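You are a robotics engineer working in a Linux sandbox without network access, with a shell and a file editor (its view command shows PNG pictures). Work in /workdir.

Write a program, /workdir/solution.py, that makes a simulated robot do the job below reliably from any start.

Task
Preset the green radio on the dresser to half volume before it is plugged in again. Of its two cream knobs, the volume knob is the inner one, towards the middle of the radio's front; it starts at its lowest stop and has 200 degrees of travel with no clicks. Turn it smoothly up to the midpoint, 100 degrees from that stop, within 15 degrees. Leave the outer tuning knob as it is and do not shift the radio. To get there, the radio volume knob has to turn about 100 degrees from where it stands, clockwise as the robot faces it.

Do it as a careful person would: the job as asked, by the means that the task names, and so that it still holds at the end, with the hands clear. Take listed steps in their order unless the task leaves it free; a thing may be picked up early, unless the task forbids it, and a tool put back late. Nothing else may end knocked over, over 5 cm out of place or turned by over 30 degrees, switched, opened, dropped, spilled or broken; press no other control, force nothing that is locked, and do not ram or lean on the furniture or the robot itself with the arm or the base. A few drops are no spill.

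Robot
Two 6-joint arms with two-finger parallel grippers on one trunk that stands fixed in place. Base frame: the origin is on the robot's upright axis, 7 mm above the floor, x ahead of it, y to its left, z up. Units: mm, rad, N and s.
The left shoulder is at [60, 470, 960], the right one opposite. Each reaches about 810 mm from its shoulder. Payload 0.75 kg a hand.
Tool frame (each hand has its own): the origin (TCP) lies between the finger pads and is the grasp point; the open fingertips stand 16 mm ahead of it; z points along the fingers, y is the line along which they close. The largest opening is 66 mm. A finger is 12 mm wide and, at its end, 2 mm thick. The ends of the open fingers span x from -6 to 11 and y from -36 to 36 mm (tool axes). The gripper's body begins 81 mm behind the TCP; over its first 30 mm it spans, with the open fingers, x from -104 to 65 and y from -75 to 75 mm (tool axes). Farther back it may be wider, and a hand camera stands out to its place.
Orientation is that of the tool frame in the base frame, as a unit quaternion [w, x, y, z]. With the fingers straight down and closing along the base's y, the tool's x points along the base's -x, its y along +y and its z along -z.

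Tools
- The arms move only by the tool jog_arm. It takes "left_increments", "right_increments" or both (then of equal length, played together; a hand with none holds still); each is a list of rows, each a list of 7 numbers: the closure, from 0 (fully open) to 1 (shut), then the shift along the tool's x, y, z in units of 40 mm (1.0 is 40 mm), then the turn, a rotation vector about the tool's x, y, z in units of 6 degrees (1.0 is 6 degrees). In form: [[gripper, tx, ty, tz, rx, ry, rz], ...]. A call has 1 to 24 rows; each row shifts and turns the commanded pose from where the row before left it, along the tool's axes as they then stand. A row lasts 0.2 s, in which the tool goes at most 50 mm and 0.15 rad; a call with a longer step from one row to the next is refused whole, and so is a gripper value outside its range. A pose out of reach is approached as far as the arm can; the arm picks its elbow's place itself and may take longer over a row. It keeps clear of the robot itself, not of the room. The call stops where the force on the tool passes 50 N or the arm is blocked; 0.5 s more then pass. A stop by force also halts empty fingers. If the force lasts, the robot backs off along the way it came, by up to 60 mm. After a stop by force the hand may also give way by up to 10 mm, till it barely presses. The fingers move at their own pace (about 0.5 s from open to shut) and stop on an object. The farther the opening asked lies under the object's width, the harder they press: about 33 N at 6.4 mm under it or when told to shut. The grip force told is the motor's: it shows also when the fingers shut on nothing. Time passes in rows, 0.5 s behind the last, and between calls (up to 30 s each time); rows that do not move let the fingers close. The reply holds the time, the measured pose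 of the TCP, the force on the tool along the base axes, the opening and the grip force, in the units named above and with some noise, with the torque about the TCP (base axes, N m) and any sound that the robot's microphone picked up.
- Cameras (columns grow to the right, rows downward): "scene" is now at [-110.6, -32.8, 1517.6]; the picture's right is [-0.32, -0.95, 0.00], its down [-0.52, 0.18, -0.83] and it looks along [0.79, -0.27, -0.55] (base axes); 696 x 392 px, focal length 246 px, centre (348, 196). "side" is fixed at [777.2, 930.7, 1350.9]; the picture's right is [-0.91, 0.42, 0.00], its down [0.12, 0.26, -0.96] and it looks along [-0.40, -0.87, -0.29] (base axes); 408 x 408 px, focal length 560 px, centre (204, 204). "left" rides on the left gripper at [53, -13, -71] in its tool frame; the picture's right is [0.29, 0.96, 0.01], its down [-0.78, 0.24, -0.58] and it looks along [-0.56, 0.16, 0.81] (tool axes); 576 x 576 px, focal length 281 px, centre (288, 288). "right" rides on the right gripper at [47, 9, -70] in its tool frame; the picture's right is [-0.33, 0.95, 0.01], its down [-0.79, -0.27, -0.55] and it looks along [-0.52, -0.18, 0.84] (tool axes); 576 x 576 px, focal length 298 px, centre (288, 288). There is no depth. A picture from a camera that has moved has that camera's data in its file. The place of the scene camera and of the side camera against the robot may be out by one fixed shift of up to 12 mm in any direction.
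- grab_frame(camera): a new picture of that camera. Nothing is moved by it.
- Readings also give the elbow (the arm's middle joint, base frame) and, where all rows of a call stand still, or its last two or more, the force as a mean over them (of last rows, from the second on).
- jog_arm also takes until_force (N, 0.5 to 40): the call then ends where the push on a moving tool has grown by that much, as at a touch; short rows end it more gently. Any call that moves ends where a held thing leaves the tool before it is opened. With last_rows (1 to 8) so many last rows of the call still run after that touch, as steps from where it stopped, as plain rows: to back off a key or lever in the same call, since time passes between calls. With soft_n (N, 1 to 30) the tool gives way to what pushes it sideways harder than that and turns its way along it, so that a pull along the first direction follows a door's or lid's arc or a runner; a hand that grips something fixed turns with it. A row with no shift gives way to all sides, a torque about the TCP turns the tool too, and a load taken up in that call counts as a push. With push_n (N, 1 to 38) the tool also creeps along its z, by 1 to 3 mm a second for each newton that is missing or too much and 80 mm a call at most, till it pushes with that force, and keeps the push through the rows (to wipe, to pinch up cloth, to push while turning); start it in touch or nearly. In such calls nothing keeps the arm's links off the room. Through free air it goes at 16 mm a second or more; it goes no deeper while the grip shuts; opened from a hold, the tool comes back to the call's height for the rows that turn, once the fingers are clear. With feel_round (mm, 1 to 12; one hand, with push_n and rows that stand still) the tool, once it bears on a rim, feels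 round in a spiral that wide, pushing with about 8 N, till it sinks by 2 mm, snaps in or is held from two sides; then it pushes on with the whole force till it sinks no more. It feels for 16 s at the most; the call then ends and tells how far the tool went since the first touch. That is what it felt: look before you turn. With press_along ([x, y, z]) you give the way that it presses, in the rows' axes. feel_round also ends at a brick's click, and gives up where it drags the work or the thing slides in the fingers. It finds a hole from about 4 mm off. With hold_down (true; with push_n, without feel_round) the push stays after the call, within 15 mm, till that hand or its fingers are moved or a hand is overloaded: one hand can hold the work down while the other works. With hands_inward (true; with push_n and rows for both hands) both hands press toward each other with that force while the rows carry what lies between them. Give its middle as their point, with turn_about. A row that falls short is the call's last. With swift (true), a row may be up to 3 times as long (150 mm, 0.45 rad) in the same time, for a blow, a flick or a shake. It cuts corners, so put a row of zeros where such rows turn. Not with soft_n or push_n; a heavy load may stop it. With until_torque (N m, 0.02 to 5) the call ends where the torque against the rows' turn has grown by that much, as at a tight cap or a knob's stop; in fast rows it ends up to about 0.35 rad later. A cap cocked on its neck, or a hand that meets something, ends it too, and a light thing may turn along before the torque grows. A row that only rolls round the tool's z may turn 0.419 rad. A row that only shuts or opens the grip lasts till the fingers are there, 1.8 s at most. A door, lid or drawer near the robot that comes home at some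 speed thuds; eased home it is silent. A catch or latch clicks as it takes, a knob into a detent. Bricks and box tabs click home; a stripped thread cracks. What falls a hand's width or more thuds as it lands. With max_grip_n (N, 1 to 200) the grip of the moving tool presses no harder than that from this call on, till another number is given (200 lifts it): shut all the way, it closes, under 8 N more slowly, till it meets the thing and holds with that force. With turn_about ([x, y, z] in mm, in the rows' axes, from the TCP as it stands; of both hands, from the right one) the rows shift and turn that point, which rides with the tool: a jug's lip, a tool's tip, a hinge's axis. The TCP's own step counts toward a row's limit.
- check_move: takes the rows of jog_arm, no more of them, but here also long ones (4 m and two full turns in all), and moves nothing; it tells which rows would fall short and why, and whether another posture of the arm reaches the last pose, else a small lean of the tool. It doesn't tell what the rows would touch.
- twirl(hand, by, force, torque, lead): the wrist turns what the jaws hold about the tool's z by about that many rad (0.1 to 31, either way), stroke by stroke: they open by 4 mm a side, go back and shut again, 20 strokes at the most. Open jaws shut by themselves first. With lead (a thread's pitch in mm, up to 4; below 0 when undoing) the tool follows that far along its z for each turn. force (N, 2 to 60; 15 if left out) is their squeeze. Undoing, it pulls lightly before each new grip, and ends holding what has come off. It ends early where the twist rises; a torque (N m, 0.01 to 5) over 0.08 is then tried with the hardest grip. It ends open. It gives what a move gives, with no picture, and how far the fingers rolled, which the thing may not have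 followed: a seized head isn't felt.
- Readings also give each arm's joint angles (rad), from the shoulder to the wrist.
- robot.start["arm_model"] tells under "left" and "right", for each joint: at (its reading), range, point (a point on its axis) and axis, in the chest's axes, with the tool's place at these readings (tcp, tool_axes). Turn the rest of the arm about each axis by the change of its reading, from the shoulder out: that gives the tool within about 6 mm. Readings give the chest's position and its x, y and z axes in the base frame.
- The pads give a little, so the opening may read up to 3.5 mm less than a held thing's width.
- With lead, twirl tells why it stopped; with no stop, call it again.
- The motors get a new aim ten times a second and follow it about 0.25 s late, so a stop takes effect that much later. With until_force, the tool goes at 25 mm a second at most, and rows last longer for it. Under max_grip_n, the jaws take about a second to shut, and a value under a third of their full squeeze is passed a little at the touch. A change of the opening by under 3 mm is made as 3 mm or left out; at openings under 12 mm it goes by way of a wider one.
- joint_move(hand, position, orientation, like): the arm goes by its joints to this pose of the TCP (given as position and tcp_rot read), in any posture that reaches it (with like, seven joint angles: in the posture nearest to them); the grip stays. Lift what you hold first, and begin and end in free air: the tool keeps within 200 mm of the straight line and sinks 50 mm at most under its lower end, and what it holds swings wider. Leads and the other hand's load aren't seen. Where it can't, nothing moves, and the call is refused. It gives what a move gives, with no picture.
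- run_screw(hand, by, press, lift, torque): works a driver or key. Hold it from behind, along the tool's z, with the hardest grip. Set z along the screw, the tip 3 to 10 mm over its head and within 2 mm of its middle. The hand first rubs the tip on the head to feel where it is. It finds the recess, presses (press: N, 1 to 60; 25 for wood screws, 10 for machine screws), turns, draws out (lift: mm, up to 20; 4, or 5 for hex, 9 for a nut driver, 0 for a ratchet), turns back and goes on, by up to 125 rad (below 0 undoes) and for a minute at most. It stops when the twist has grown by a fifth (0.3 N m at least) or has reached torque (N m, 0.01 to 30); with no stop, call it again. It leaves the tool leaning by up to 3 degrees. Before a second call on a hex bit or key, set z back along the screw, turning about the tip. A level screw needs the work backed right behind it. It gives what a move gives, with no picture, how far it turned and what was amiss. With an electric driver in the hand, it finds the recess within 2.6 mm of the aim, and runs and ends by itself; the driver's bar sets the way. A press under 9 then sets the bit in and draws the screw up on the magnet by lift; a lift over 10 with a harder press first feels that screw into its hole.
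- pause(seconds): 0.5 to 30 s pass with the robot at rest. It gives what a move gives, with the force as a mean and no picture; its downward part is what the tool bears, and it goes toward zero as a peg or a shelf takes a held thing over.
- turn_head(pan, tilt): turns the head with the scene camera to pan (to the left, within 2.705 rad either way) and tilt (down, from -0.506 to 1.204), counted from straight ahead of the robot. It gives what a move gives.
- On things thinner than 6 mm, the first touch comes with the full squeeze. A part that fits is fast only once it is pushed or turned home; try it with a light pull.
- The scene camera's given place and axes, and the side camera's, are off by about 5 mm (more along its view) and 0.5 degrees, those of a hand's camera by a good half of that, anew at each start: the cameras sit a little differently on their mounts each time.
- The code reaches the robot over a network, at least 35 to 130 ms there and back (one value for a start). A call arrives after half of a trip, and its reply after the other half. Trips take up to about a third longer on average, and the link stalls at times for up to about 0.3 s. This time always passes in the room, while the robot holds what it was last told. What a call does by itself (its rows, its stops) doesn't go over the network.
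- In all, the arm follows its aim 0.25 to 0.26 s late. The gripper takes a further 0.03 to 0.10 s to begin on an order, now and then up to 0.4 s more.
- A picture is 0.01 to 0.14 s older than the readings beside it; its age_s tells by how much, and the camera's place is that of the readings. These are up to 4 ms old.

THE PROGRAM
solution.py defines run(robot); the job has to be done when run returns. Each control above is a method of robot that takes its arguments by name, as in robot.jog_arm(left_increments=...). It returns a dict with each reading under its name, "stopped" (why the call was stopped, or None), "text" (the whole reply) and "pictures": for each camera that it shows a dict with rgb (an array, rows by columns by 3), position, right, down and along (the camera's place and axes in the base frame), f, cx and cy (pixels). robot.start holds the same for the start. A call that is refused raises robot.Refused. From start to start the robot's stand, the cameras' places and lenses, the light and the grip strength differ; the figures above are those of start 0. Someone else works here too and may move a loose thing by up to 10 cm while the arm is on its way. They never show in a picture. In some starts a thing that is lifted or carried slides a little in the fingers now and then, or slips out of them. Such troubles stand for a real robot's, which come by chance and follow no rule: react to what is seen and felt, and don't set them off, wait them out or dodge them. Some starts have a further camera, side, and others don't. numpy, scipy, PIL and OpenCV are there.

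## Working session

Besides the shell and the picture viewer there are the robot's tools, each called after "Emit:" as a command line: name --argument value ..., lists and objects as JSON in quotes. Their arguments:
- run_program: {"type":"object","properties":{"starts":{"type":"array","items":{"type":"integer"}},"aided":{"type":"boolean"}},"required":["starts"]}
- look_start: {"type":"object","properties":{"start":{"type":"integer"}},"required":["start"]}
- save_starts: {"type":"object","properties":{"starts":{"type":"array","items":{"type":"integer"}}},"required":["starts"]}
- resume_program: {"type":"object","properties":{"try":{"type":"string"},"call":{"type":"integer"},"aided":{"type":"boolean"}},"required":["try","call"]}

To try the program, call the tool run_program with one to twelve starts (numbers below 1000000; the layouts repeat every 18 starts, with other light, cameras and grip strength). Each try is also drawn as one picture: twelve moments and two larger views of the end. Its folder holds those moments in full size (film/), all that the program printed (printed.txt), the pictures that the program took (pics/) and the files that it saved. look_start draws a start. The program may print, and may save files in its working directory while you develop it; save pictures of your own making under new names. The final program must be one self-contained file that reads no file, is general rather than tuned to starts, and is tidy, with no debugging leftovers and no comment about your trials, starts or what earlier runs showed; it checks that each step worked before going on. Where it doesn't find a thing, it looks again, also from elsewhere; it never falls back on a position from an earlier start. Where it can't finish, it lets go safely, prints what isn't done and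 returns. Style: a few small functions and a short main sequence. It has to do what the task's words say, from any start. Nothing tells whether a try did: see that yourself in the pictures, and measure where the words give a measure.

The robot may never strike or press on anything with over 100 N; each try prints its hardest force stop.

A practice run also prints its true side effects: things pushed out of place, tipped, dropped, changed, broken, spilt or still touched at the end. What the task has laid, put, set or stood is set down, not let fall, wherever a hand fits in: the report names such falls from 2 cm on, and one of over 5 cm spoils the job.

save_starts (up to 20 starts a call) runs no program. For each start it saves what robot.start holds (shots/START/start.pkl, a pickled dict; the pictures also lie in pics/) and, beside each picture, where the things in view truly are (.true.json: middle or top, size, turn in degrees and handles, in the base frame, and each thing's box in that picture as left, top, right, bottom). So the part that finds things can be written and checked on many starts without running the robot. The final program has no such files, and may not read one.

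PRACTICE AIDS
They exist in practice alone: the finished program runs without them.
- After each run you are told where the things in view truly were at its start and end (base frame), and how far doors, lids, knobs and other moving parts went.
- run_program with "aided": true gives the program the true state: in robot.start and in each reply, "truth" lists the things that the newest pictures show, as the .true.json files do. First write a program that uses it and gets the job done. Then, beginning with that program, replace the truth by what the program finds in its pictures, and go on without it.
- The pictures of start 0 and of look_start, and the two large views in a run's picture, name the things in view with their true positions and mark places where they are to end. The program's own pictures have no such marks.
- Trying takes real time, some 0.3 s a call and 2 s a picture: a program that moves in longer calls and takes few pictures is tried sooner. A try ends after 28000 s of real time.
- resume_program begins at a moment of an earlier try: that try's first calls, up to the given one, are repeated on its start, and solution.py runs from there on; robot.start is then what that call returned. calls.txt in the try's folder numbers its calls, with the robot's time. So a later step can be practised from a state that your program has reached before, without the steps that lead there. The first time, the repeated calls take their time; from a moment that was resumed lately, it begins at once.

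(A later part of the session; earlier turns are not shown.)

Emit:
run_program --starts '[36000,54001,72002,108003,126004,144005,162006,198007,216008,234009,252010,288011]'

```text
start 36000: the program ran to its end; ended at 70 s after 54 calls; force stops 0; side effects: none; picture: runs/016_start36000/film.png
truly, at the start (base frame, mm): radio volume knob middle [536.0, 60.0, 950.0], turned to 0.0 degrees (shut 0.0, open 200.0); radio tuning knob middle [521.0, 2.0, 950.0], turned to 0.0 degrees (shut 0.0, open 280.0); kitchen radio middle [603.0, 76.0, 973.0], turned -105.0 degrees; radio cord middle [651.0, -68.0, 907.0]; radio plug middle [668.0, -136.0, 904.0], turned 170.0 degrees; green rechargeable cell middle [648.0, -402.0, 909.0], turned -85.0 degrees
truly, at the end (base frame, mm): radio volume knob middle [537.0, 60.0, 950.0], turned to 99.7 degrees (shut 0.0, open 200.0)
truly, parts that move: radio volume knob turns from 0 (shut) to 200 (open) degrees: 0 at the start, 0 to 99.7 on the way, 99.7 at the end; radio tuning knob turns from 0 (shut) to 280 (open) degrees: 0 at the start, 0 to 0 on the way, 0 at the end; left dresser drawer slides from 0 (shut) to 323 (open) mm: 0 at the start, 0 to 0 on the way, 0 at the end
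Done: the volume knob stands 100 degrees from its stop, going by its pointer.

start 54001: the program ran to its end; ended at 66 s after 50 calls; force stops 0; side effects: none; picture: runs/016_start54001/film.png
truly, at the start (base frame, mm): radio volume knob middle [554.0, -24.0, 959.0], turned to 0.0 degrees (shut 0.0, open 200.0); radio tuning knob middle [533.0, -80.0, 959.0], turned to 0.0 degrees (shut 0.0, open 280.0); kitchen radio middle [622.0, -16.0, 982.0], turned -111.0 degrees; radio cord middle [645.0, -176.0, 921.0]; radio plug middle [647.0, -241.0, 913.0], turned -173.0 degrees
truly, at the end (base frame, mm): radio volume knob middle [554.0, -25.0, 959.0], turned to 99.7 degrees (shut 0.0, open 200.0)
truly, parts that move: radio volume knob turns from 0 (shut) to 200 (open) degrees: 0 at the start, 0 to 99.7 on the way, 99.7 at the end; radio tuning knob turns from 0 (shut) to 280 (open) degrees: 0 at the start, 0 to 0 on the way, 0 at the end; left dresser drawer slides from 0 (shut) to 323 (open) mm: 0 at the start, 0 to 0 on the way, 0 at the end
Done: the volume knob stands 100 degrees from its stop, going by its pointer.

start 72002: the program ran to its end; ended at 68 s after 50 calls; force stops 0; side effects: none; picture: runs/016_start72002/film.png
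truly, at the start (base frame, mm): radio volume knob middle [539.0, 39.0, 967.0], turned to 0.0 degrees (shut 0.0, open 200.0); radio tuning knob middle [523.0, -19.0, 967.0], turned to 0.0 degrees (shut 0.0, open 280.0); kitchen radio middle [606.0, 53.0, 990.0], turned -106.0 degrees; radio cord middle [652.0, -92.0, 924.0]
truly, at the end (base frame, mm): radio volume knob middle [539.0, 39.0, 967.0], turned to 99.7 degrees (shut 0.0, open 200.0)
truly, parts that move: radio volume knob turns from 0 (shut) to 200 (open) degrees: 0 at the start, 0 to 99.7 on the way, 99.7 at the end; radio tuning knob turns from 0 (shut) to 280 (open) degrees: 0 at the start, 0 to 0 on the way, 0 at the end; left dresser drawer slides from 0 (shut) to 323 (open) mm: 0 at the start, 0 to 0 on the way, 0 at the end
Done: the volume knob stands 98 degrees from its stop, going by its pointer.

start 108003: the program ran to its end; ended at 65 s after 50 calls; force stops 0; side effects: none; picture: runs/016_start108003/film.png
truly, at the start (base frame, mm): radio volume knob middle [604.0, -16.0, 953.0], turned to 0.0 degrees (shut 0.0, open 200.0); radio tuning knob middle [582.0, -72.0, 953.0], turned to 0.0 degrees (shut 0.0, open 280.0); kitchen radio middle [672.0, -8.0, 975.0], turned -111.0 degrees; radio cord middle [705.0, -156.0, 909.0]; radio plug middle [738.0, -229.0, 906.0], turned 180.0 degrees
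truly, at the end (base frame, mm): radio volume knob middle [604.0, -16.0, 953.0], turned to 99.5 degrees (shut 0.0, open 200.0)
truly, parts that move: radio volume knob turns from 0 (shut) to 200 (open) degrees: 0 at the start, 0 to 99.5 on the way, 99.5 at the end; radio tuning knob turns from 0 (shut) to 280 (open) degrees: 0 at the start, 0 to 0 on the way, 0 at the end; left dresser drawer slides from 0 (shut) to 323 (open) mm: 0 at the start, 0 to 0 on the way, 0 at the end
Done: the volume knob stands 98 degrees from its stop, going by its pointer.

start 126004: the program ran to its end; ended at 72 s after 56 calls; force stops 0; side effects: none; picture: runs/016_start126004/film.png
truly, at the start (base frame, mm): radio volume knob middle [538.0, 12.0, 947.0], turned to 0.0 degrees (shut 0.0, open 200.0); radio tuning knob middle [524.0, -47.0, 947.0], turned to 0.0 degrees (shut 0.0, open 280.0); kitchen radio middle [604.0, 29.0, 970.0], turned -103.0 degrees; radio cord middle [655.0, -111.0, 904.0]; radio plug middle [677.0, -178.0, 901.0], turned 173.0 degrees
truly, at the end (base frame, mm): radio volume knob middle [538.0, 11.0, 947.0], turned to 99.6 degrees (shut 0.0, open 200.0)
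truly, parts that move: radio volume knob turns from 0 (shut) to 200 (open) degrees: 0 at the start, 0 to 99.6 on the way, 99.6 at the end; radio tuning knob turns from 0 (shut) to 280 (open) degrees: 0 at the start, 0 to 0 on the way, 0 at the end; left dresser drawer slides from 0 (shut) to 323 (open) mm: 0 at the start, 0 to 0 on the way, 0 at the end
Done: the volume knob stands 100 degrees from its stop, going by its pointer.

start 144005: the program ran to its end; ended at 70 s after 50 calls; force stops 0; side effects: none; picture: runs/016_start144005/film.png
truly, at the start (base frame, mm): radio volume knob middle [626.0, -68.0, 957.0], turned to 0.0 degrees (shut 0.0, open 200.0); radio tuning knob middle [605.0, -124.0, 957.0], turned to 0.0 degrees (shut 0.0, open 280.0); kitchen radio middle [694.0, -59.0, 980.0], turned -111.0 degrees; radio cord middle [728.0, -208.0, 914.0]
truly, at the end (base frame, mm): radio volume knob middle [626.0, -68.0, 957.0], turned to 99.0 degrees (shut 0.0, open 200.0)
truly, parts that move: radio volume knob turns from 0 (shut) to 200 (open) degrees: 0 at the start, 0 to 99 on the way, 99 at the end; radio tuning knob turns from 0 (shut) to 280 (open) degrees: 0 at the start, 0 to 0 on the way, 0 at the end; left dresser drawer slides from 0 (shut) to 323 (open) mm: 0 at the start, 0 to 0 on the way, 0 at the end
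Done: the volume knob stands 98 degrees from its stop, going by its pointer.

start 162006: the program ran to its end; ended at 71 s after 50 calls; force stops 0; side effects: none; picture: runs/016_start162006/film.png
truly, at the start (base frame, mm): radio volume knob middle [617.0, 23.0, 956.0], turned to 0.0 degrees (shut 0.0, open 200.0); radio tuning knob middle [597.0, -34.0, 956.0], turned to 0.0 degrees (shut 0.0, open 280.0); kitchen radio middle [685.0, 32.0, 978.0], turned -110.0 degrees
truly, at the end (base frame, mm): radio volume knob middle [617.0, 23.0, 956.0], turned to 98.8 degrees (shut 0.0, open 200.0)
truly, parts that move: radio volume knob turns from 0 (shut) to 200 (open) degrees: 0 at the start, 0 to 98.8 on the way, 98.8 at the end; radio tuning knob turns from 0 (shut) to 280 (open) degrees: 0 at the start, 0 to 0 on the way, 0 at the end; left dresser drawer slides from 0 (shut) to 323 (open) mm: 0 at the start, 0 to 0 on the way, 0 at the end
Done: the volume knob stands 96 degrees from its stop, going by its pointer.

start 198007: the program ran to its end; ended at 63 s after 50 calls; force stops 0; side effects: none; picture: runs/016_start198007/film.png
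truly, at the start (base frame, mm): radio volume knob middle [468.0, 410.0, 962.0], turned to 0.0 degrees (shut 0.0, open 200.0); radio tuning knob middle [495.0, 356.0, 962.0], turned to 0.0 degrees (shut 0.0, open 280.0); kitchen radio middle [508.0, 465.0, 984.0], turned -63.0 degrees; radio cord middle [640.0, 389.0, 918.0]
truly, at the end (base frame, mm): radio volume knob middle [469.0, 410.0, 962.0], turned to 99.3 degrees (shut 0.0, open 200.0); kitchen radio middle [509.0, 465.0, 984.0], turned -63.0 degrees; radio tuning knob middle [496.0, 356.0, 962.0], turned to 0.0 degrees (shut 0.0, open 280.0)
truly, parts that move: radio volume knob turns from 0 (shut) to 200 (open) degrees: 0 at the start, 0 to 99.3 on the way, 99.3 at the end; radio tuning knob turns from 0 (shut) to 280 (open) degrees: 0 at the start, 0 to 0 on the way, 0 at the end; left dresser drawer slides from 0 (shut) to 323 (open) mm: 0 at the start, 0 to 0 on the way, 0 at the end
Done: the volume knob stands 100 degrees from its stop, going by its pointer.

start 216008: the program ran to its end; ended at 69 s after 52 calls; force stops 0; side effects: none; picture: runs/016_start216008/film.png
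truly, at the start (base frame, mm): radio volume knob middle [579.0, -108.0, 950.0], turned to 0.0 degrees (shut 0.0, open 200.0); radio tuning knob middle [552.0, -162.0, 950.0], turned to 0.0 degrees (shut 0.0, open 280.0); kitchen radio middle [647.0, -107.0, 973.0], turned -117.0 degrees; radio cord middle [659.0, -246.0, 907.0]; radio plug middle [665.0, -313.0, 904.0], turned 162.0 degrees
truly, at the end (base frame, mm): radio volume knob middle [579.0, -108.0, 950.0], turned to 100.2 degrees (shut 0.0, open 200.0)
truly, parts that move: radio volume knob turns from 0 (shut) to 200 (open) degrees: 0 at the start, 0 to 100.2 on the way, 100.2 at the end; radio tuning knob turns from 0 (shut) to 280 (open) degrees: 0 at the start, 0 to 0 on the way, 0 at the end; left dresser drawer slides from 0 (shut) to 323 (open) mm: 0 at the start, 0 to 0 on the way, 0 at the end
Done: the volume knob stands 102 degrees from its stop, going by its pointer.

start 234009: the program ran to its end; ended at 66 s after 50 calls; force stops 0; side effects: none; picture: runs/016_start234009/film.png
truly, at the start (base frame, mm): radio volume knob middle [607.0, 26.0, 964.0], turned to 0.0 degrees (shut 0.0, open 200.0); radio tuning knob middle [593.0, -32.0, 964.0], turned to 0.0 degrees (shut 0.0, open 280.0); kitchen radio middle [674.0, 43.0, 987.0], turned -104.0 degrees
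truly, at the end (base frame, mm): radio volume knob middle [608.0, 26.0, 964.0], turned to 99.1 degrees (shut 0.0, open 200.0)
truly, parts that move: radio volume knob turns from 0 (shut) to 200 (open) degrees: 0 at the start, 0 to 99.1 on the way, 99.1 at the end; radio tuning knob turns from 0 (shut) to 280 (open) degrees: 0 at the start, 0 to 0 on the way, 0 at the end; left dresser drawer slides from 0 (shut) to 323 (open) mm: 0 at the start, 0 to 0 on the way, 0 at the end
Done: the volume knob stands 96 degrees from its stop, going by its pointer.

start 252010: the program ran to its end; ended at 69 s after 52 calls; force stops 0; side effects: none; picture: runs/016_start252010/film.png
truly, at the start (base frame, mm): radio volume knob middle [549.0, 8.0, 947.0], turned to 0.0 degrees (shut 0.0, open 200.0); radio tuning knob middle [528.0, -48.0, 947.0], turned to 0.0 degrees (shut 0.0, open 280.0); kitchen radio middle [617.0, 18.0, 970.0], turned -110.0 degrees; radio cord middle [647.0, -112.0, 903.0]; radio plug middle [674.0, -172.0, 901.0], turned 167.0 degrees; green rechargeable cell middle [615.0, -463.0, 906.0], turned -90.0 degrees
truly, at the end (base frame, mm): radio volume knob middle [549.0, 8.0, 947.0], turned to 99.3 degrees (shut 0.0, open 200.0)
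truly, parts that move: radio volume knob turns from 0 (shut) to 200 (open) degrees: 0 at the start, 0 to 99.3 on the way, 99.3 at the end; radio tuning knob turns from 0 (shut) to 280 (open) degrees: 0 at the start, 0 to 0 on the way, 0 at the end; left dresser drawer slides from 0 (shut) to 323 (open) mm: 0 at the start, 0 to 0 on the way, 0 at the end
Done: the volume knob stands 95 degrees from its stop, going by its pointer.

start 288011: the program ran to its end; ended at 65 s after 50 calls; force stops 0; side effects: none; picture: runs/016_start288011/film.png
truly, at the start (base frame, mm): radio volume knob middle [572.0, -39.0, 960.0], turned to 0.0 degrees (shut 0.0, open 200.0); radio tuning knob middle [551.0, -96.0, 960.0], turned to 0.0 degrees (shut 0.0, open 280.0); kitchen radio middle [640.0, -30.0, 982.0], turned -110.0 degrees; radio cord middle [666.0, -160.0, 916.0]; radio plug middle [700.0, -223.0, 913.0], turned -175.0 degrees
truly, at the end (base frame, mm): radio volume knob middle [572.0, -40.0, 960.0], turned to 99.7 degrees (shut 0.0, open 200.0)
truly, parts that move: radio volume knob turns from 0 (shut) to 200 (open) degrees: 0 at the start, 0 to 99.7 on the way, 99.7 at the end; radio tuning knob turns from 0 (shut) to 280 (open) degrees: 0 at the start, 0 to 0 on the way, 0 at the end; left dresser drawer slides from 0 (shut) to 323 (open) mm: 0 at the start, 0 to 0 on the way, 0 at the end
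Done: the volume knob stands 98 degrees from its stop, going by its pointer.
```

Emit:
run_program --starts '[306012,324013,342014,378015,396016,414017,987654,876543,765431,654323,432008,468005]'

```text
start 306012: the program ran to its end; ended at 68 s after 50 calls; force stops 0; side effects: none; picture: runs/017_start306012/film.png
truly, at the start (base frame, mm): radio volume knob middle [558.0, 46.0, 953.0], turned to 0.0 degrees (shut 0.0, open 200.0); radio tuning knob middle [541.0, -11.0, 953.0], turned to 0.0 degrees (shut 0.0, open 280.0); kitchen radio middle [625.0, 60.0, 976.0], turned -107.0 degrees; radio cord middle [672.0, -91.0, 909.0]
truly, at the end (base frame, mm): radio volume knob middle [559.0, 45.0, 953.0], turned to 100.2 degrees (shut 0.0, open 200.0)
truly, parts that move: radio volume knob turns from 0 (shut) to 200 (open) degrees: 0 at the start, 0 to 100.2 on the way, 100.2 at the end; radio tuning knob turns from 0 (shut) to 280 (open) degrees: 0 at the start, 0 to 0 on the way, 0 at the end; left dresser drawer slides from 0 (shut) to 323 (open) mm: 0 at the start, 0 to 0 on the way, 0 at the end
Done: the volume knob stands 100 degrees from its stop, going by its pointer.

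start 324013: the program ran to its end; ended at 67 s after 50 calls; force stops 0; side effects: none; picture: runs/017_start324013/film.png
truly, at the start (base frame, mm): radio volume knob middle [563.0, 12.0, 964.0], turned to 0.0 degrees (shut 0.0, open 200.0); radio tuning knob middle [545.0, -46.0, 964.0], turned to 0.0 degrees (shut 0.0, open 280.0); kitchen radio middle [630.0, 24.0, 986.0], turned -107.0 degrees; radio cord middle [673.0, -122.0, 920.0]
truly, at the end (base frame, mm): radio volume knob middle [563.0, 11.0, 964.0], turned to 99.5 degrees (shut 0.0, open 200.0)
truly, parts that move: radio volume knob turns from 0 (shut) to 200 (open) degrees: 0 at the start, 0 to 99.5 on the way, 99.5 at the end; radio tuning knob turns from 0 (shut) to 280 (open) degrees: 0 at the start, 0 to 0 on the way, 0 at the end; left dresser drawer slides from 0 (shut) to 323 (open) mm: 0 at the start, 0 to 0 on the way, 0 at the end
Done: the volume knob stands 99 degrees from its stop, going by its pointer.

start 342014: the program ran to its end; ended at 69 s after 50 calls; force stops 0; side effects: none; picture: runs/017_start342014/film.png
truly, at the start (base frame, mm): radio volume knob middle [572.0, -39.0, 966.0], turned to 0.0 degrees (shut 0.0, open 200.0); radio tuning knob middle [551.0, -95.0, 966.0], turned to 0.0 degrees (shut 0.0, open 280.0); kitchen radio middle [640.0, -30.0, 989.0], turned -110.0 degrees; radio plug middle [656.0, -234.0, 920.0], turned 145.0 degrees; radio cord middle [672.0, -176.0, 923.0]
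truly, at the end (base frame, mm): radio volume knob middle [572.0, -39.0, 966.0], turned to 99.4 degrees (shut 0.0, open 200.0)
truly, parts that move: radio volume knob turns from 0 (shut) to 200 (open) degrees: 0 at the start, 0 to 99.4 on the way, 99.4 at the end; radio tuning knob turns from 0 (shut) to 280 (open) degrees: 0 at the start, 0 to 0 on the way, 0 at the end; left dresser drawer slides from 0 (shut) to 323 (open) mm: 0 at the start, 0 to 0 on the way, 0 at the end
Done: the volume knob stands 100 degrees from its stop, going by its pointer.

start 378015: the program ran to its end; ended at 69 s after 54 calls; force stops 0; side effects: none; picture: runs/017_start378015/film.png
truly, at the start (base frame, mm): radio volume knob middle [567.0, 50.0, 960.0], turned to 0.0 degrees (shut 0.0, open 200.0); radio tuning knob middle [550.0, -7.0, 960.0], turned to 0.0 degrees (shut 0.0, open 280.0); kitchen radio middle [634.0, 64.0, 983.0], turned -107.0 degrees; radio cord middle [674.0, -71.0, 916.0]
truly, at the end (base frame, mm): radio volume knob middle [567.0, 50.0, 960.0], turned to 98.9 degrees (shut 0.0, open 200.0)
truly, parts that move: radio volume knob turns from 0 (shut) to 200 (open) degrees: 0 at the start, 0 to 98.9 on the way, 98.9 at the end; radio tuning knob turns from 0 (shut) to 280 (open) degrees: 0 at the start, 0 to 0 on the way, 0 at the end; left dresser drawer slides from 0 (shut) to 323 (open) mm: 0 at the start, 0 to 0 on the way, 0 at the end
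Done: the volume knob stands 100 degrees from its stop, going by its pointer.

start 396016: the program ran to its end; ended at 67 s after 50 calls; force stops 0; side effects: none; picture: runs/017_start396016/film.png
truly, at the start (base frame, mm): radio volume knob middle [574.0, 10.0, 960.0], turned to 0.0 degrees (shut 0.0, open 200.0); radio tuning knob middle [556.0, -48.0, 960.0], turned to 0.0 degrees (shut 0.0, open 280.0); kitchen radio middle [641.0, 22.0, 983.0], turned -107.0 degrees; radio cord middle [684.0, -124.0, 917.0]
truly, at the end (base frame, mm): radio volume knob middle [574.0, 9.0, 960.0], turned to 99.6 degrees (shut 0.0, open 200.0)
truly, parts that move: radio volume knob turns from 0 (shut) to 200 (open) degrees: 0 at the start, 0 to 99.6 on the way, 99.6 at the end; radio tuning knob turns from 0 (shut) to 280 (open) degrees: 0 at the start, 0 to 0 on the way, 0 at the end; left dresser drawer slides from 0 (shut) to 323 (open) mm: 0 at the start, 0 to 0 on the way, 0 at the end
Done: the volume knob stands 99 degrees from its stop, going by its pointer.

start 414017: the program ran to its end; ended at 65 s after 50 calls; force stops 0; side effects: none; picture: runs/017_start414017/film.png
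truly, at the start (base frame, mm): radio volume knob middle [565.0, 9.0, 949.0], turned to 0.0 degrees (shut 0.0, open 200.0); radio tuning knob middle [547.0, -48.0, 949.0], turned to 0.0 degrees (shut 0.0, open 280.0); kitchen radio middle [633.0, 22.0, 971.0], turned -107.0 degrees
truly, at the end (base frame, mm): radio volume knob middle [565.0, 9.0, 949.0], turned to 99.3 degrees (shut 0.0, open 200.0)
truly, parts that move: radio volume knob turns from 0 (shut) to 200 (open) degrees: 0 at the start, 0 to 99.3 on the way, 99.3 at the end; radio tuning knob turns from 0 (shut) to 280 (open) degrees: 0 at the start, 0 to 0 on the way, 0 at the end; left dresser drawer slides from 0 (shut) to 323 (open) mm: 0 at the start, 0 to 0 on the way, 0 at the end
Done: the volume knob stands 100 degrees from its stop, going by its pointer.

start 987654: the program ran to its end; ended at 68 s after 50 calls; force stops 0; side effects: none; picture: runs/017_start987654/film.png
truly, at the start (base frame, mm): radio volume knob middle [558.0, 46.0, 953.0], turned to 0.0 degrees (shut 0.0, open 200.0); radio tuning knob middle [541.0, -11.0, 953.0], turned to 0.0 degrees (shut 0.0, open 280.0); kitchen radio middle [625.0, 60.0, 976.0], turned -107.0 degrees; radio cord middle [671.0, -89.0, 909.0]
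truly, at the end (base frame, mm): radio volume knob middle [558.0, 46.0, 953.0], turned to 99.2 degrees (shut 0.0, open 200.0)
truly, parts that move: radio volume knob turns from 0 (shut) to 200 (open) degrees: 0 at the start, 0 to 99.2 on the way, 99.2 at the end; radio tuning knob turns from 0 (shut) to 280 (open) degrees: 0 at the start, 0 to 0 on the way, 0 at the end; left dresser drawer slides from 0 (shut) to 323 (open) mm: 0 at the start, 0 to 0 on the way, 0 at the end
Done: the volume knob stands 98 degrees from its stop, going by its pointer.

start 876543: the program ran to its end; ended at 68 s after 54 calls; force stops 0; side effects: none; picture: runs/017_start876543/film.png
truly, at the start (base frame, mm): radio volume knob middle [567.0, 50.0, 960.0], turned to 0.0 degrees (shut 0.0, open 200.0); radio tuning knob middle [550.0, -7.0, 960.0], turned to 0.0 degrees (shut 0.0, open 280.0); kitchen radio middle [634.0, 64.0, 983.0], turned -107.0 degrees; radio cord middle [671.0, -66.0, 916.0]
truly, at the end (base frame, mm): radio volume knob middle [567.0, 50.0, 960.0], turned to 99.8 degrees (shut 0.0, open 200.0)
truly, parts that move: radio volume knob turns from 0 (shut) to 200 (open) degrees: 0 at the start, 0 to 99.8 on the way, 99.8 at the end; radio tuning knob turns from 0 (shut) to 280 (open) degrees: 0 at the start, 0 to 0 on the way, 0 at the end; left dresser drawer slides from 0 (shut) to 323 (open) mm: 0 at the start, 0 to 0 on the way, 0 at the end
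Done: the volume knob stands 100 degrees from its stop, going by its pointer.

start 765431: the program ran to its end; ended at 67 s after 52 calls; force stops 0; side effects: none; picture: runs/017_start765431/film.png
truly, at the start (base frame, mm): radio volume knob middle [565.0, 9.0, 949.0], turned to 0.0 degrees (shut 0.0, open 200.0); radio tuning knob middle [547.0, -48.0, 949.0], turned to 0.0 degrees (shut 0.0, open 280.0); kitchen radio middle [633.0, 22.0, 971.0], turned -107.0 degrees; radio cord middle [672.0, -114.0, 905.0]
truly, at the end (base frame, mm): radio volume knob middle [566.0, 9.0, 949.0], turned to 99.2 degrees (shut 0.0, open 200.0)
truly, parts that move: radio volume knob turns from 0 (shut) to 200 (open) degrees: 0 at the start, 0 to 99.2 on the way, 99.2 at the end; radio tuning knob turns from 0 (shut) to 280 (open) degrees: 0 at the start, 0 to 0 on the way, 0 at the end; left dresser drawer slides from 0 (shut) to 323 (open) mm: 0 at the start, 0 to 0 on the way, 0 at the end
Done: the volume knob stands 98 degrees from its stop, going by its pointer.

start 654323: the program ran to its end; ended at 72 s after 52 calls; force stops 0; side effects: none; picture: runs/017_start654323/film.png
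truly, at the start (base frame, mm): radio volume knob middle [626.0, -68.0, 957.0], turned to 0.0 degrees (shut 0.0, open 200.0); radio tuning knob middle [605.0, -124.0, 957.0], turned to 0.0 degrees (shut 0.0, open 280.0); kitchen radio middle [694.0, -59.0, 980.0], turned -111.0 degrees
truly, at the end (base frame, mm): radio volume knob middle [626.0, -68.0, 957.0], turned to 100.6 degrees (shut 0.0, open 200.0)
truly, parts that move: radio volume knob turns from 0 (shut) to 200 (open) degrees: 0 at the start, 0 to 100.6 on the way, 100.6 at the end; radio tuning knob turns from 0 (shut) to 280 (open) degrees: 0 at the start, 0 to 0 on the way, 0 at the end; left dresser drawer slides from 0 (shut) to 323 (open) mm: 0 at the start, 0 to 0 on the way, 0 at the end
Done: the volume knob stands 100 degrees from its stop, going by its pointer.

start 432008: the program ran to its end; ended at 69 s after 54 calls; force stops 0; side effects: none; picture: runs/017_start432008/film.png
truly, at the start (base frame, mm): radio volume knob middle [579.0, -108.0, 950.0], turned to 0.0 degrees (shut 0.0, open 200.0); radio tuning knob middle [552.0, -162.0, 950.0], turned to 0.0 degrees (shut 0.0, open 280.0); kitchen radio middle [647.0, -107.0, 973.0], turned -117.0 degrees; radio cord middle [661.0, -251.0, 907.0]; radio plug middle [674.0, -322.0, 904.0], turned 166.0 degrees; left dresser drawer middle [691.0, -278.0, 771.0], slid to 0.0 (shut 0.0, open 323.0)
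truly, at the end (base frame, mm): radio volume knob middle [579.0, -109.0, 950.0], turned to 98.9 degrees (shut 0.0, open 200.0)
truly, parts that move: radio volume knob turns from 0 (shut) to 200 (open) degrees: 0 at the start, 0 to 99.1 on the way, 98.9 at the end; radio tuning knob turns from 0 (shut) to 280 (open) degrees: 0 at the start, 0 to 0 on the way, 0 at the end; left dresser drawer slides from 0 (shut) to 323 (open) mm: 0 at the start, 0 to 0 on the way, 0 at the end
Done: the volume knob stands 96 degrees from its stop, going by its pointer.

start 468005: the program ran to its end; ended at 72 s after 52 calls; force stops 0; side effects: none; picture: runs/017_start468005/film.png
truly, at the start (base frame, mm): radio volume knob middle [626.0, -68.0, 957.0], turned to 0.0 degrees (shut 0.0, open 200.0); radio tuning knob middle [605.0, -124.0, 957.0], turned to 0.0 degrees (shut 0.0, open 280.0); kitchen radio middle [694.0, -59.0, 980.0], turned -111.0 degrees; radio cord middle [728.0, -208.0, 914.0]
truly, at the end (base frame, mm): radio volume knob middle [626.0, -68.0, 957.0], turned to 99.4 degrees (shut 0.0, open 200.0)
truly, parts that move: radio volume knob turns from 0 (shut) to 200 (open) degrees: 0 at the start, 0 to 99.4 on the way, 99.4 at the end; radio tuning knob turns from 0 (shut) to 280 (open) degrees: 0 at the start, 0 to 0 on the way, 0 at the end; left dresser drawer slides from 0 (shut) to 323 (open) mm: 0 at the start, 0 to 0 on the way, 0 at the end
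Done: the volume knob stands 100 degrees from its stop, going by its pointer.
```

```bash
cd /workdir && cmp core.py solution.py && python - <<'EOF'
import glob,cv2,numpy as np
f=sorted(glob.glob('runs/017_start432008/pics/*_left.png'))
cv2.imwrite('view/before_after.png',np.hstack([cv2.imread(f[5]),cv2.imread(f[-2])]))
EOF
```

```text
(no output)
```

View /workdir/view/before_after.png

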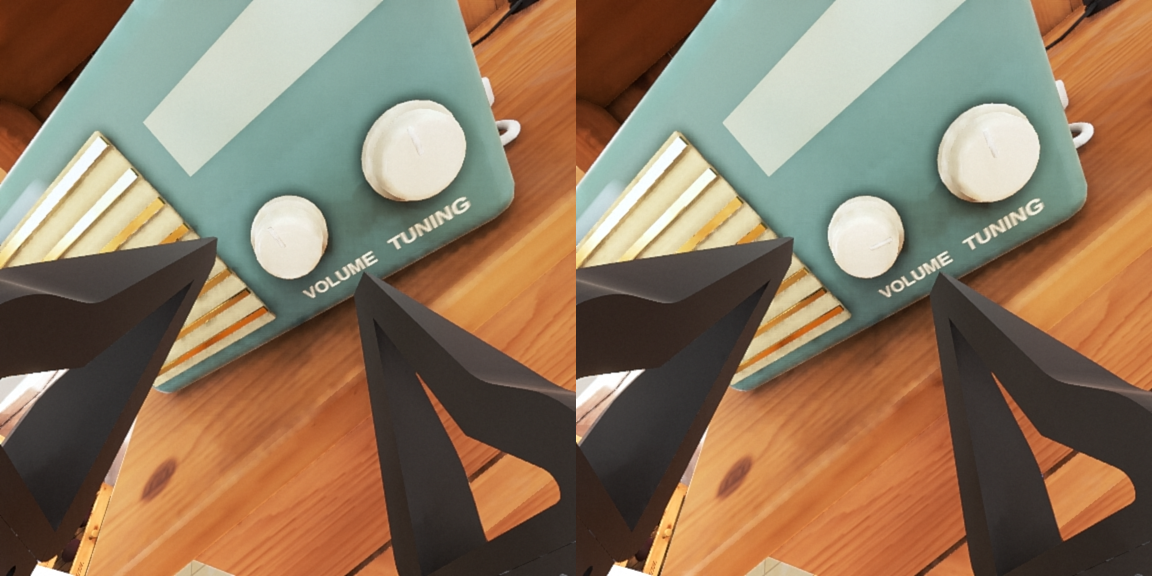

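```bash
cd /workdir && cmp solution.py core.py && python -c "import ast;ast.parse(open('solution.py').read());print('ok')" && wc -l solution.py && grep -n "def run" solution.py; grep -nE "open\(|truth|pickle|imwrite" solution.py
```

```text
ok
633 solution.py
614:def run(robot):
```

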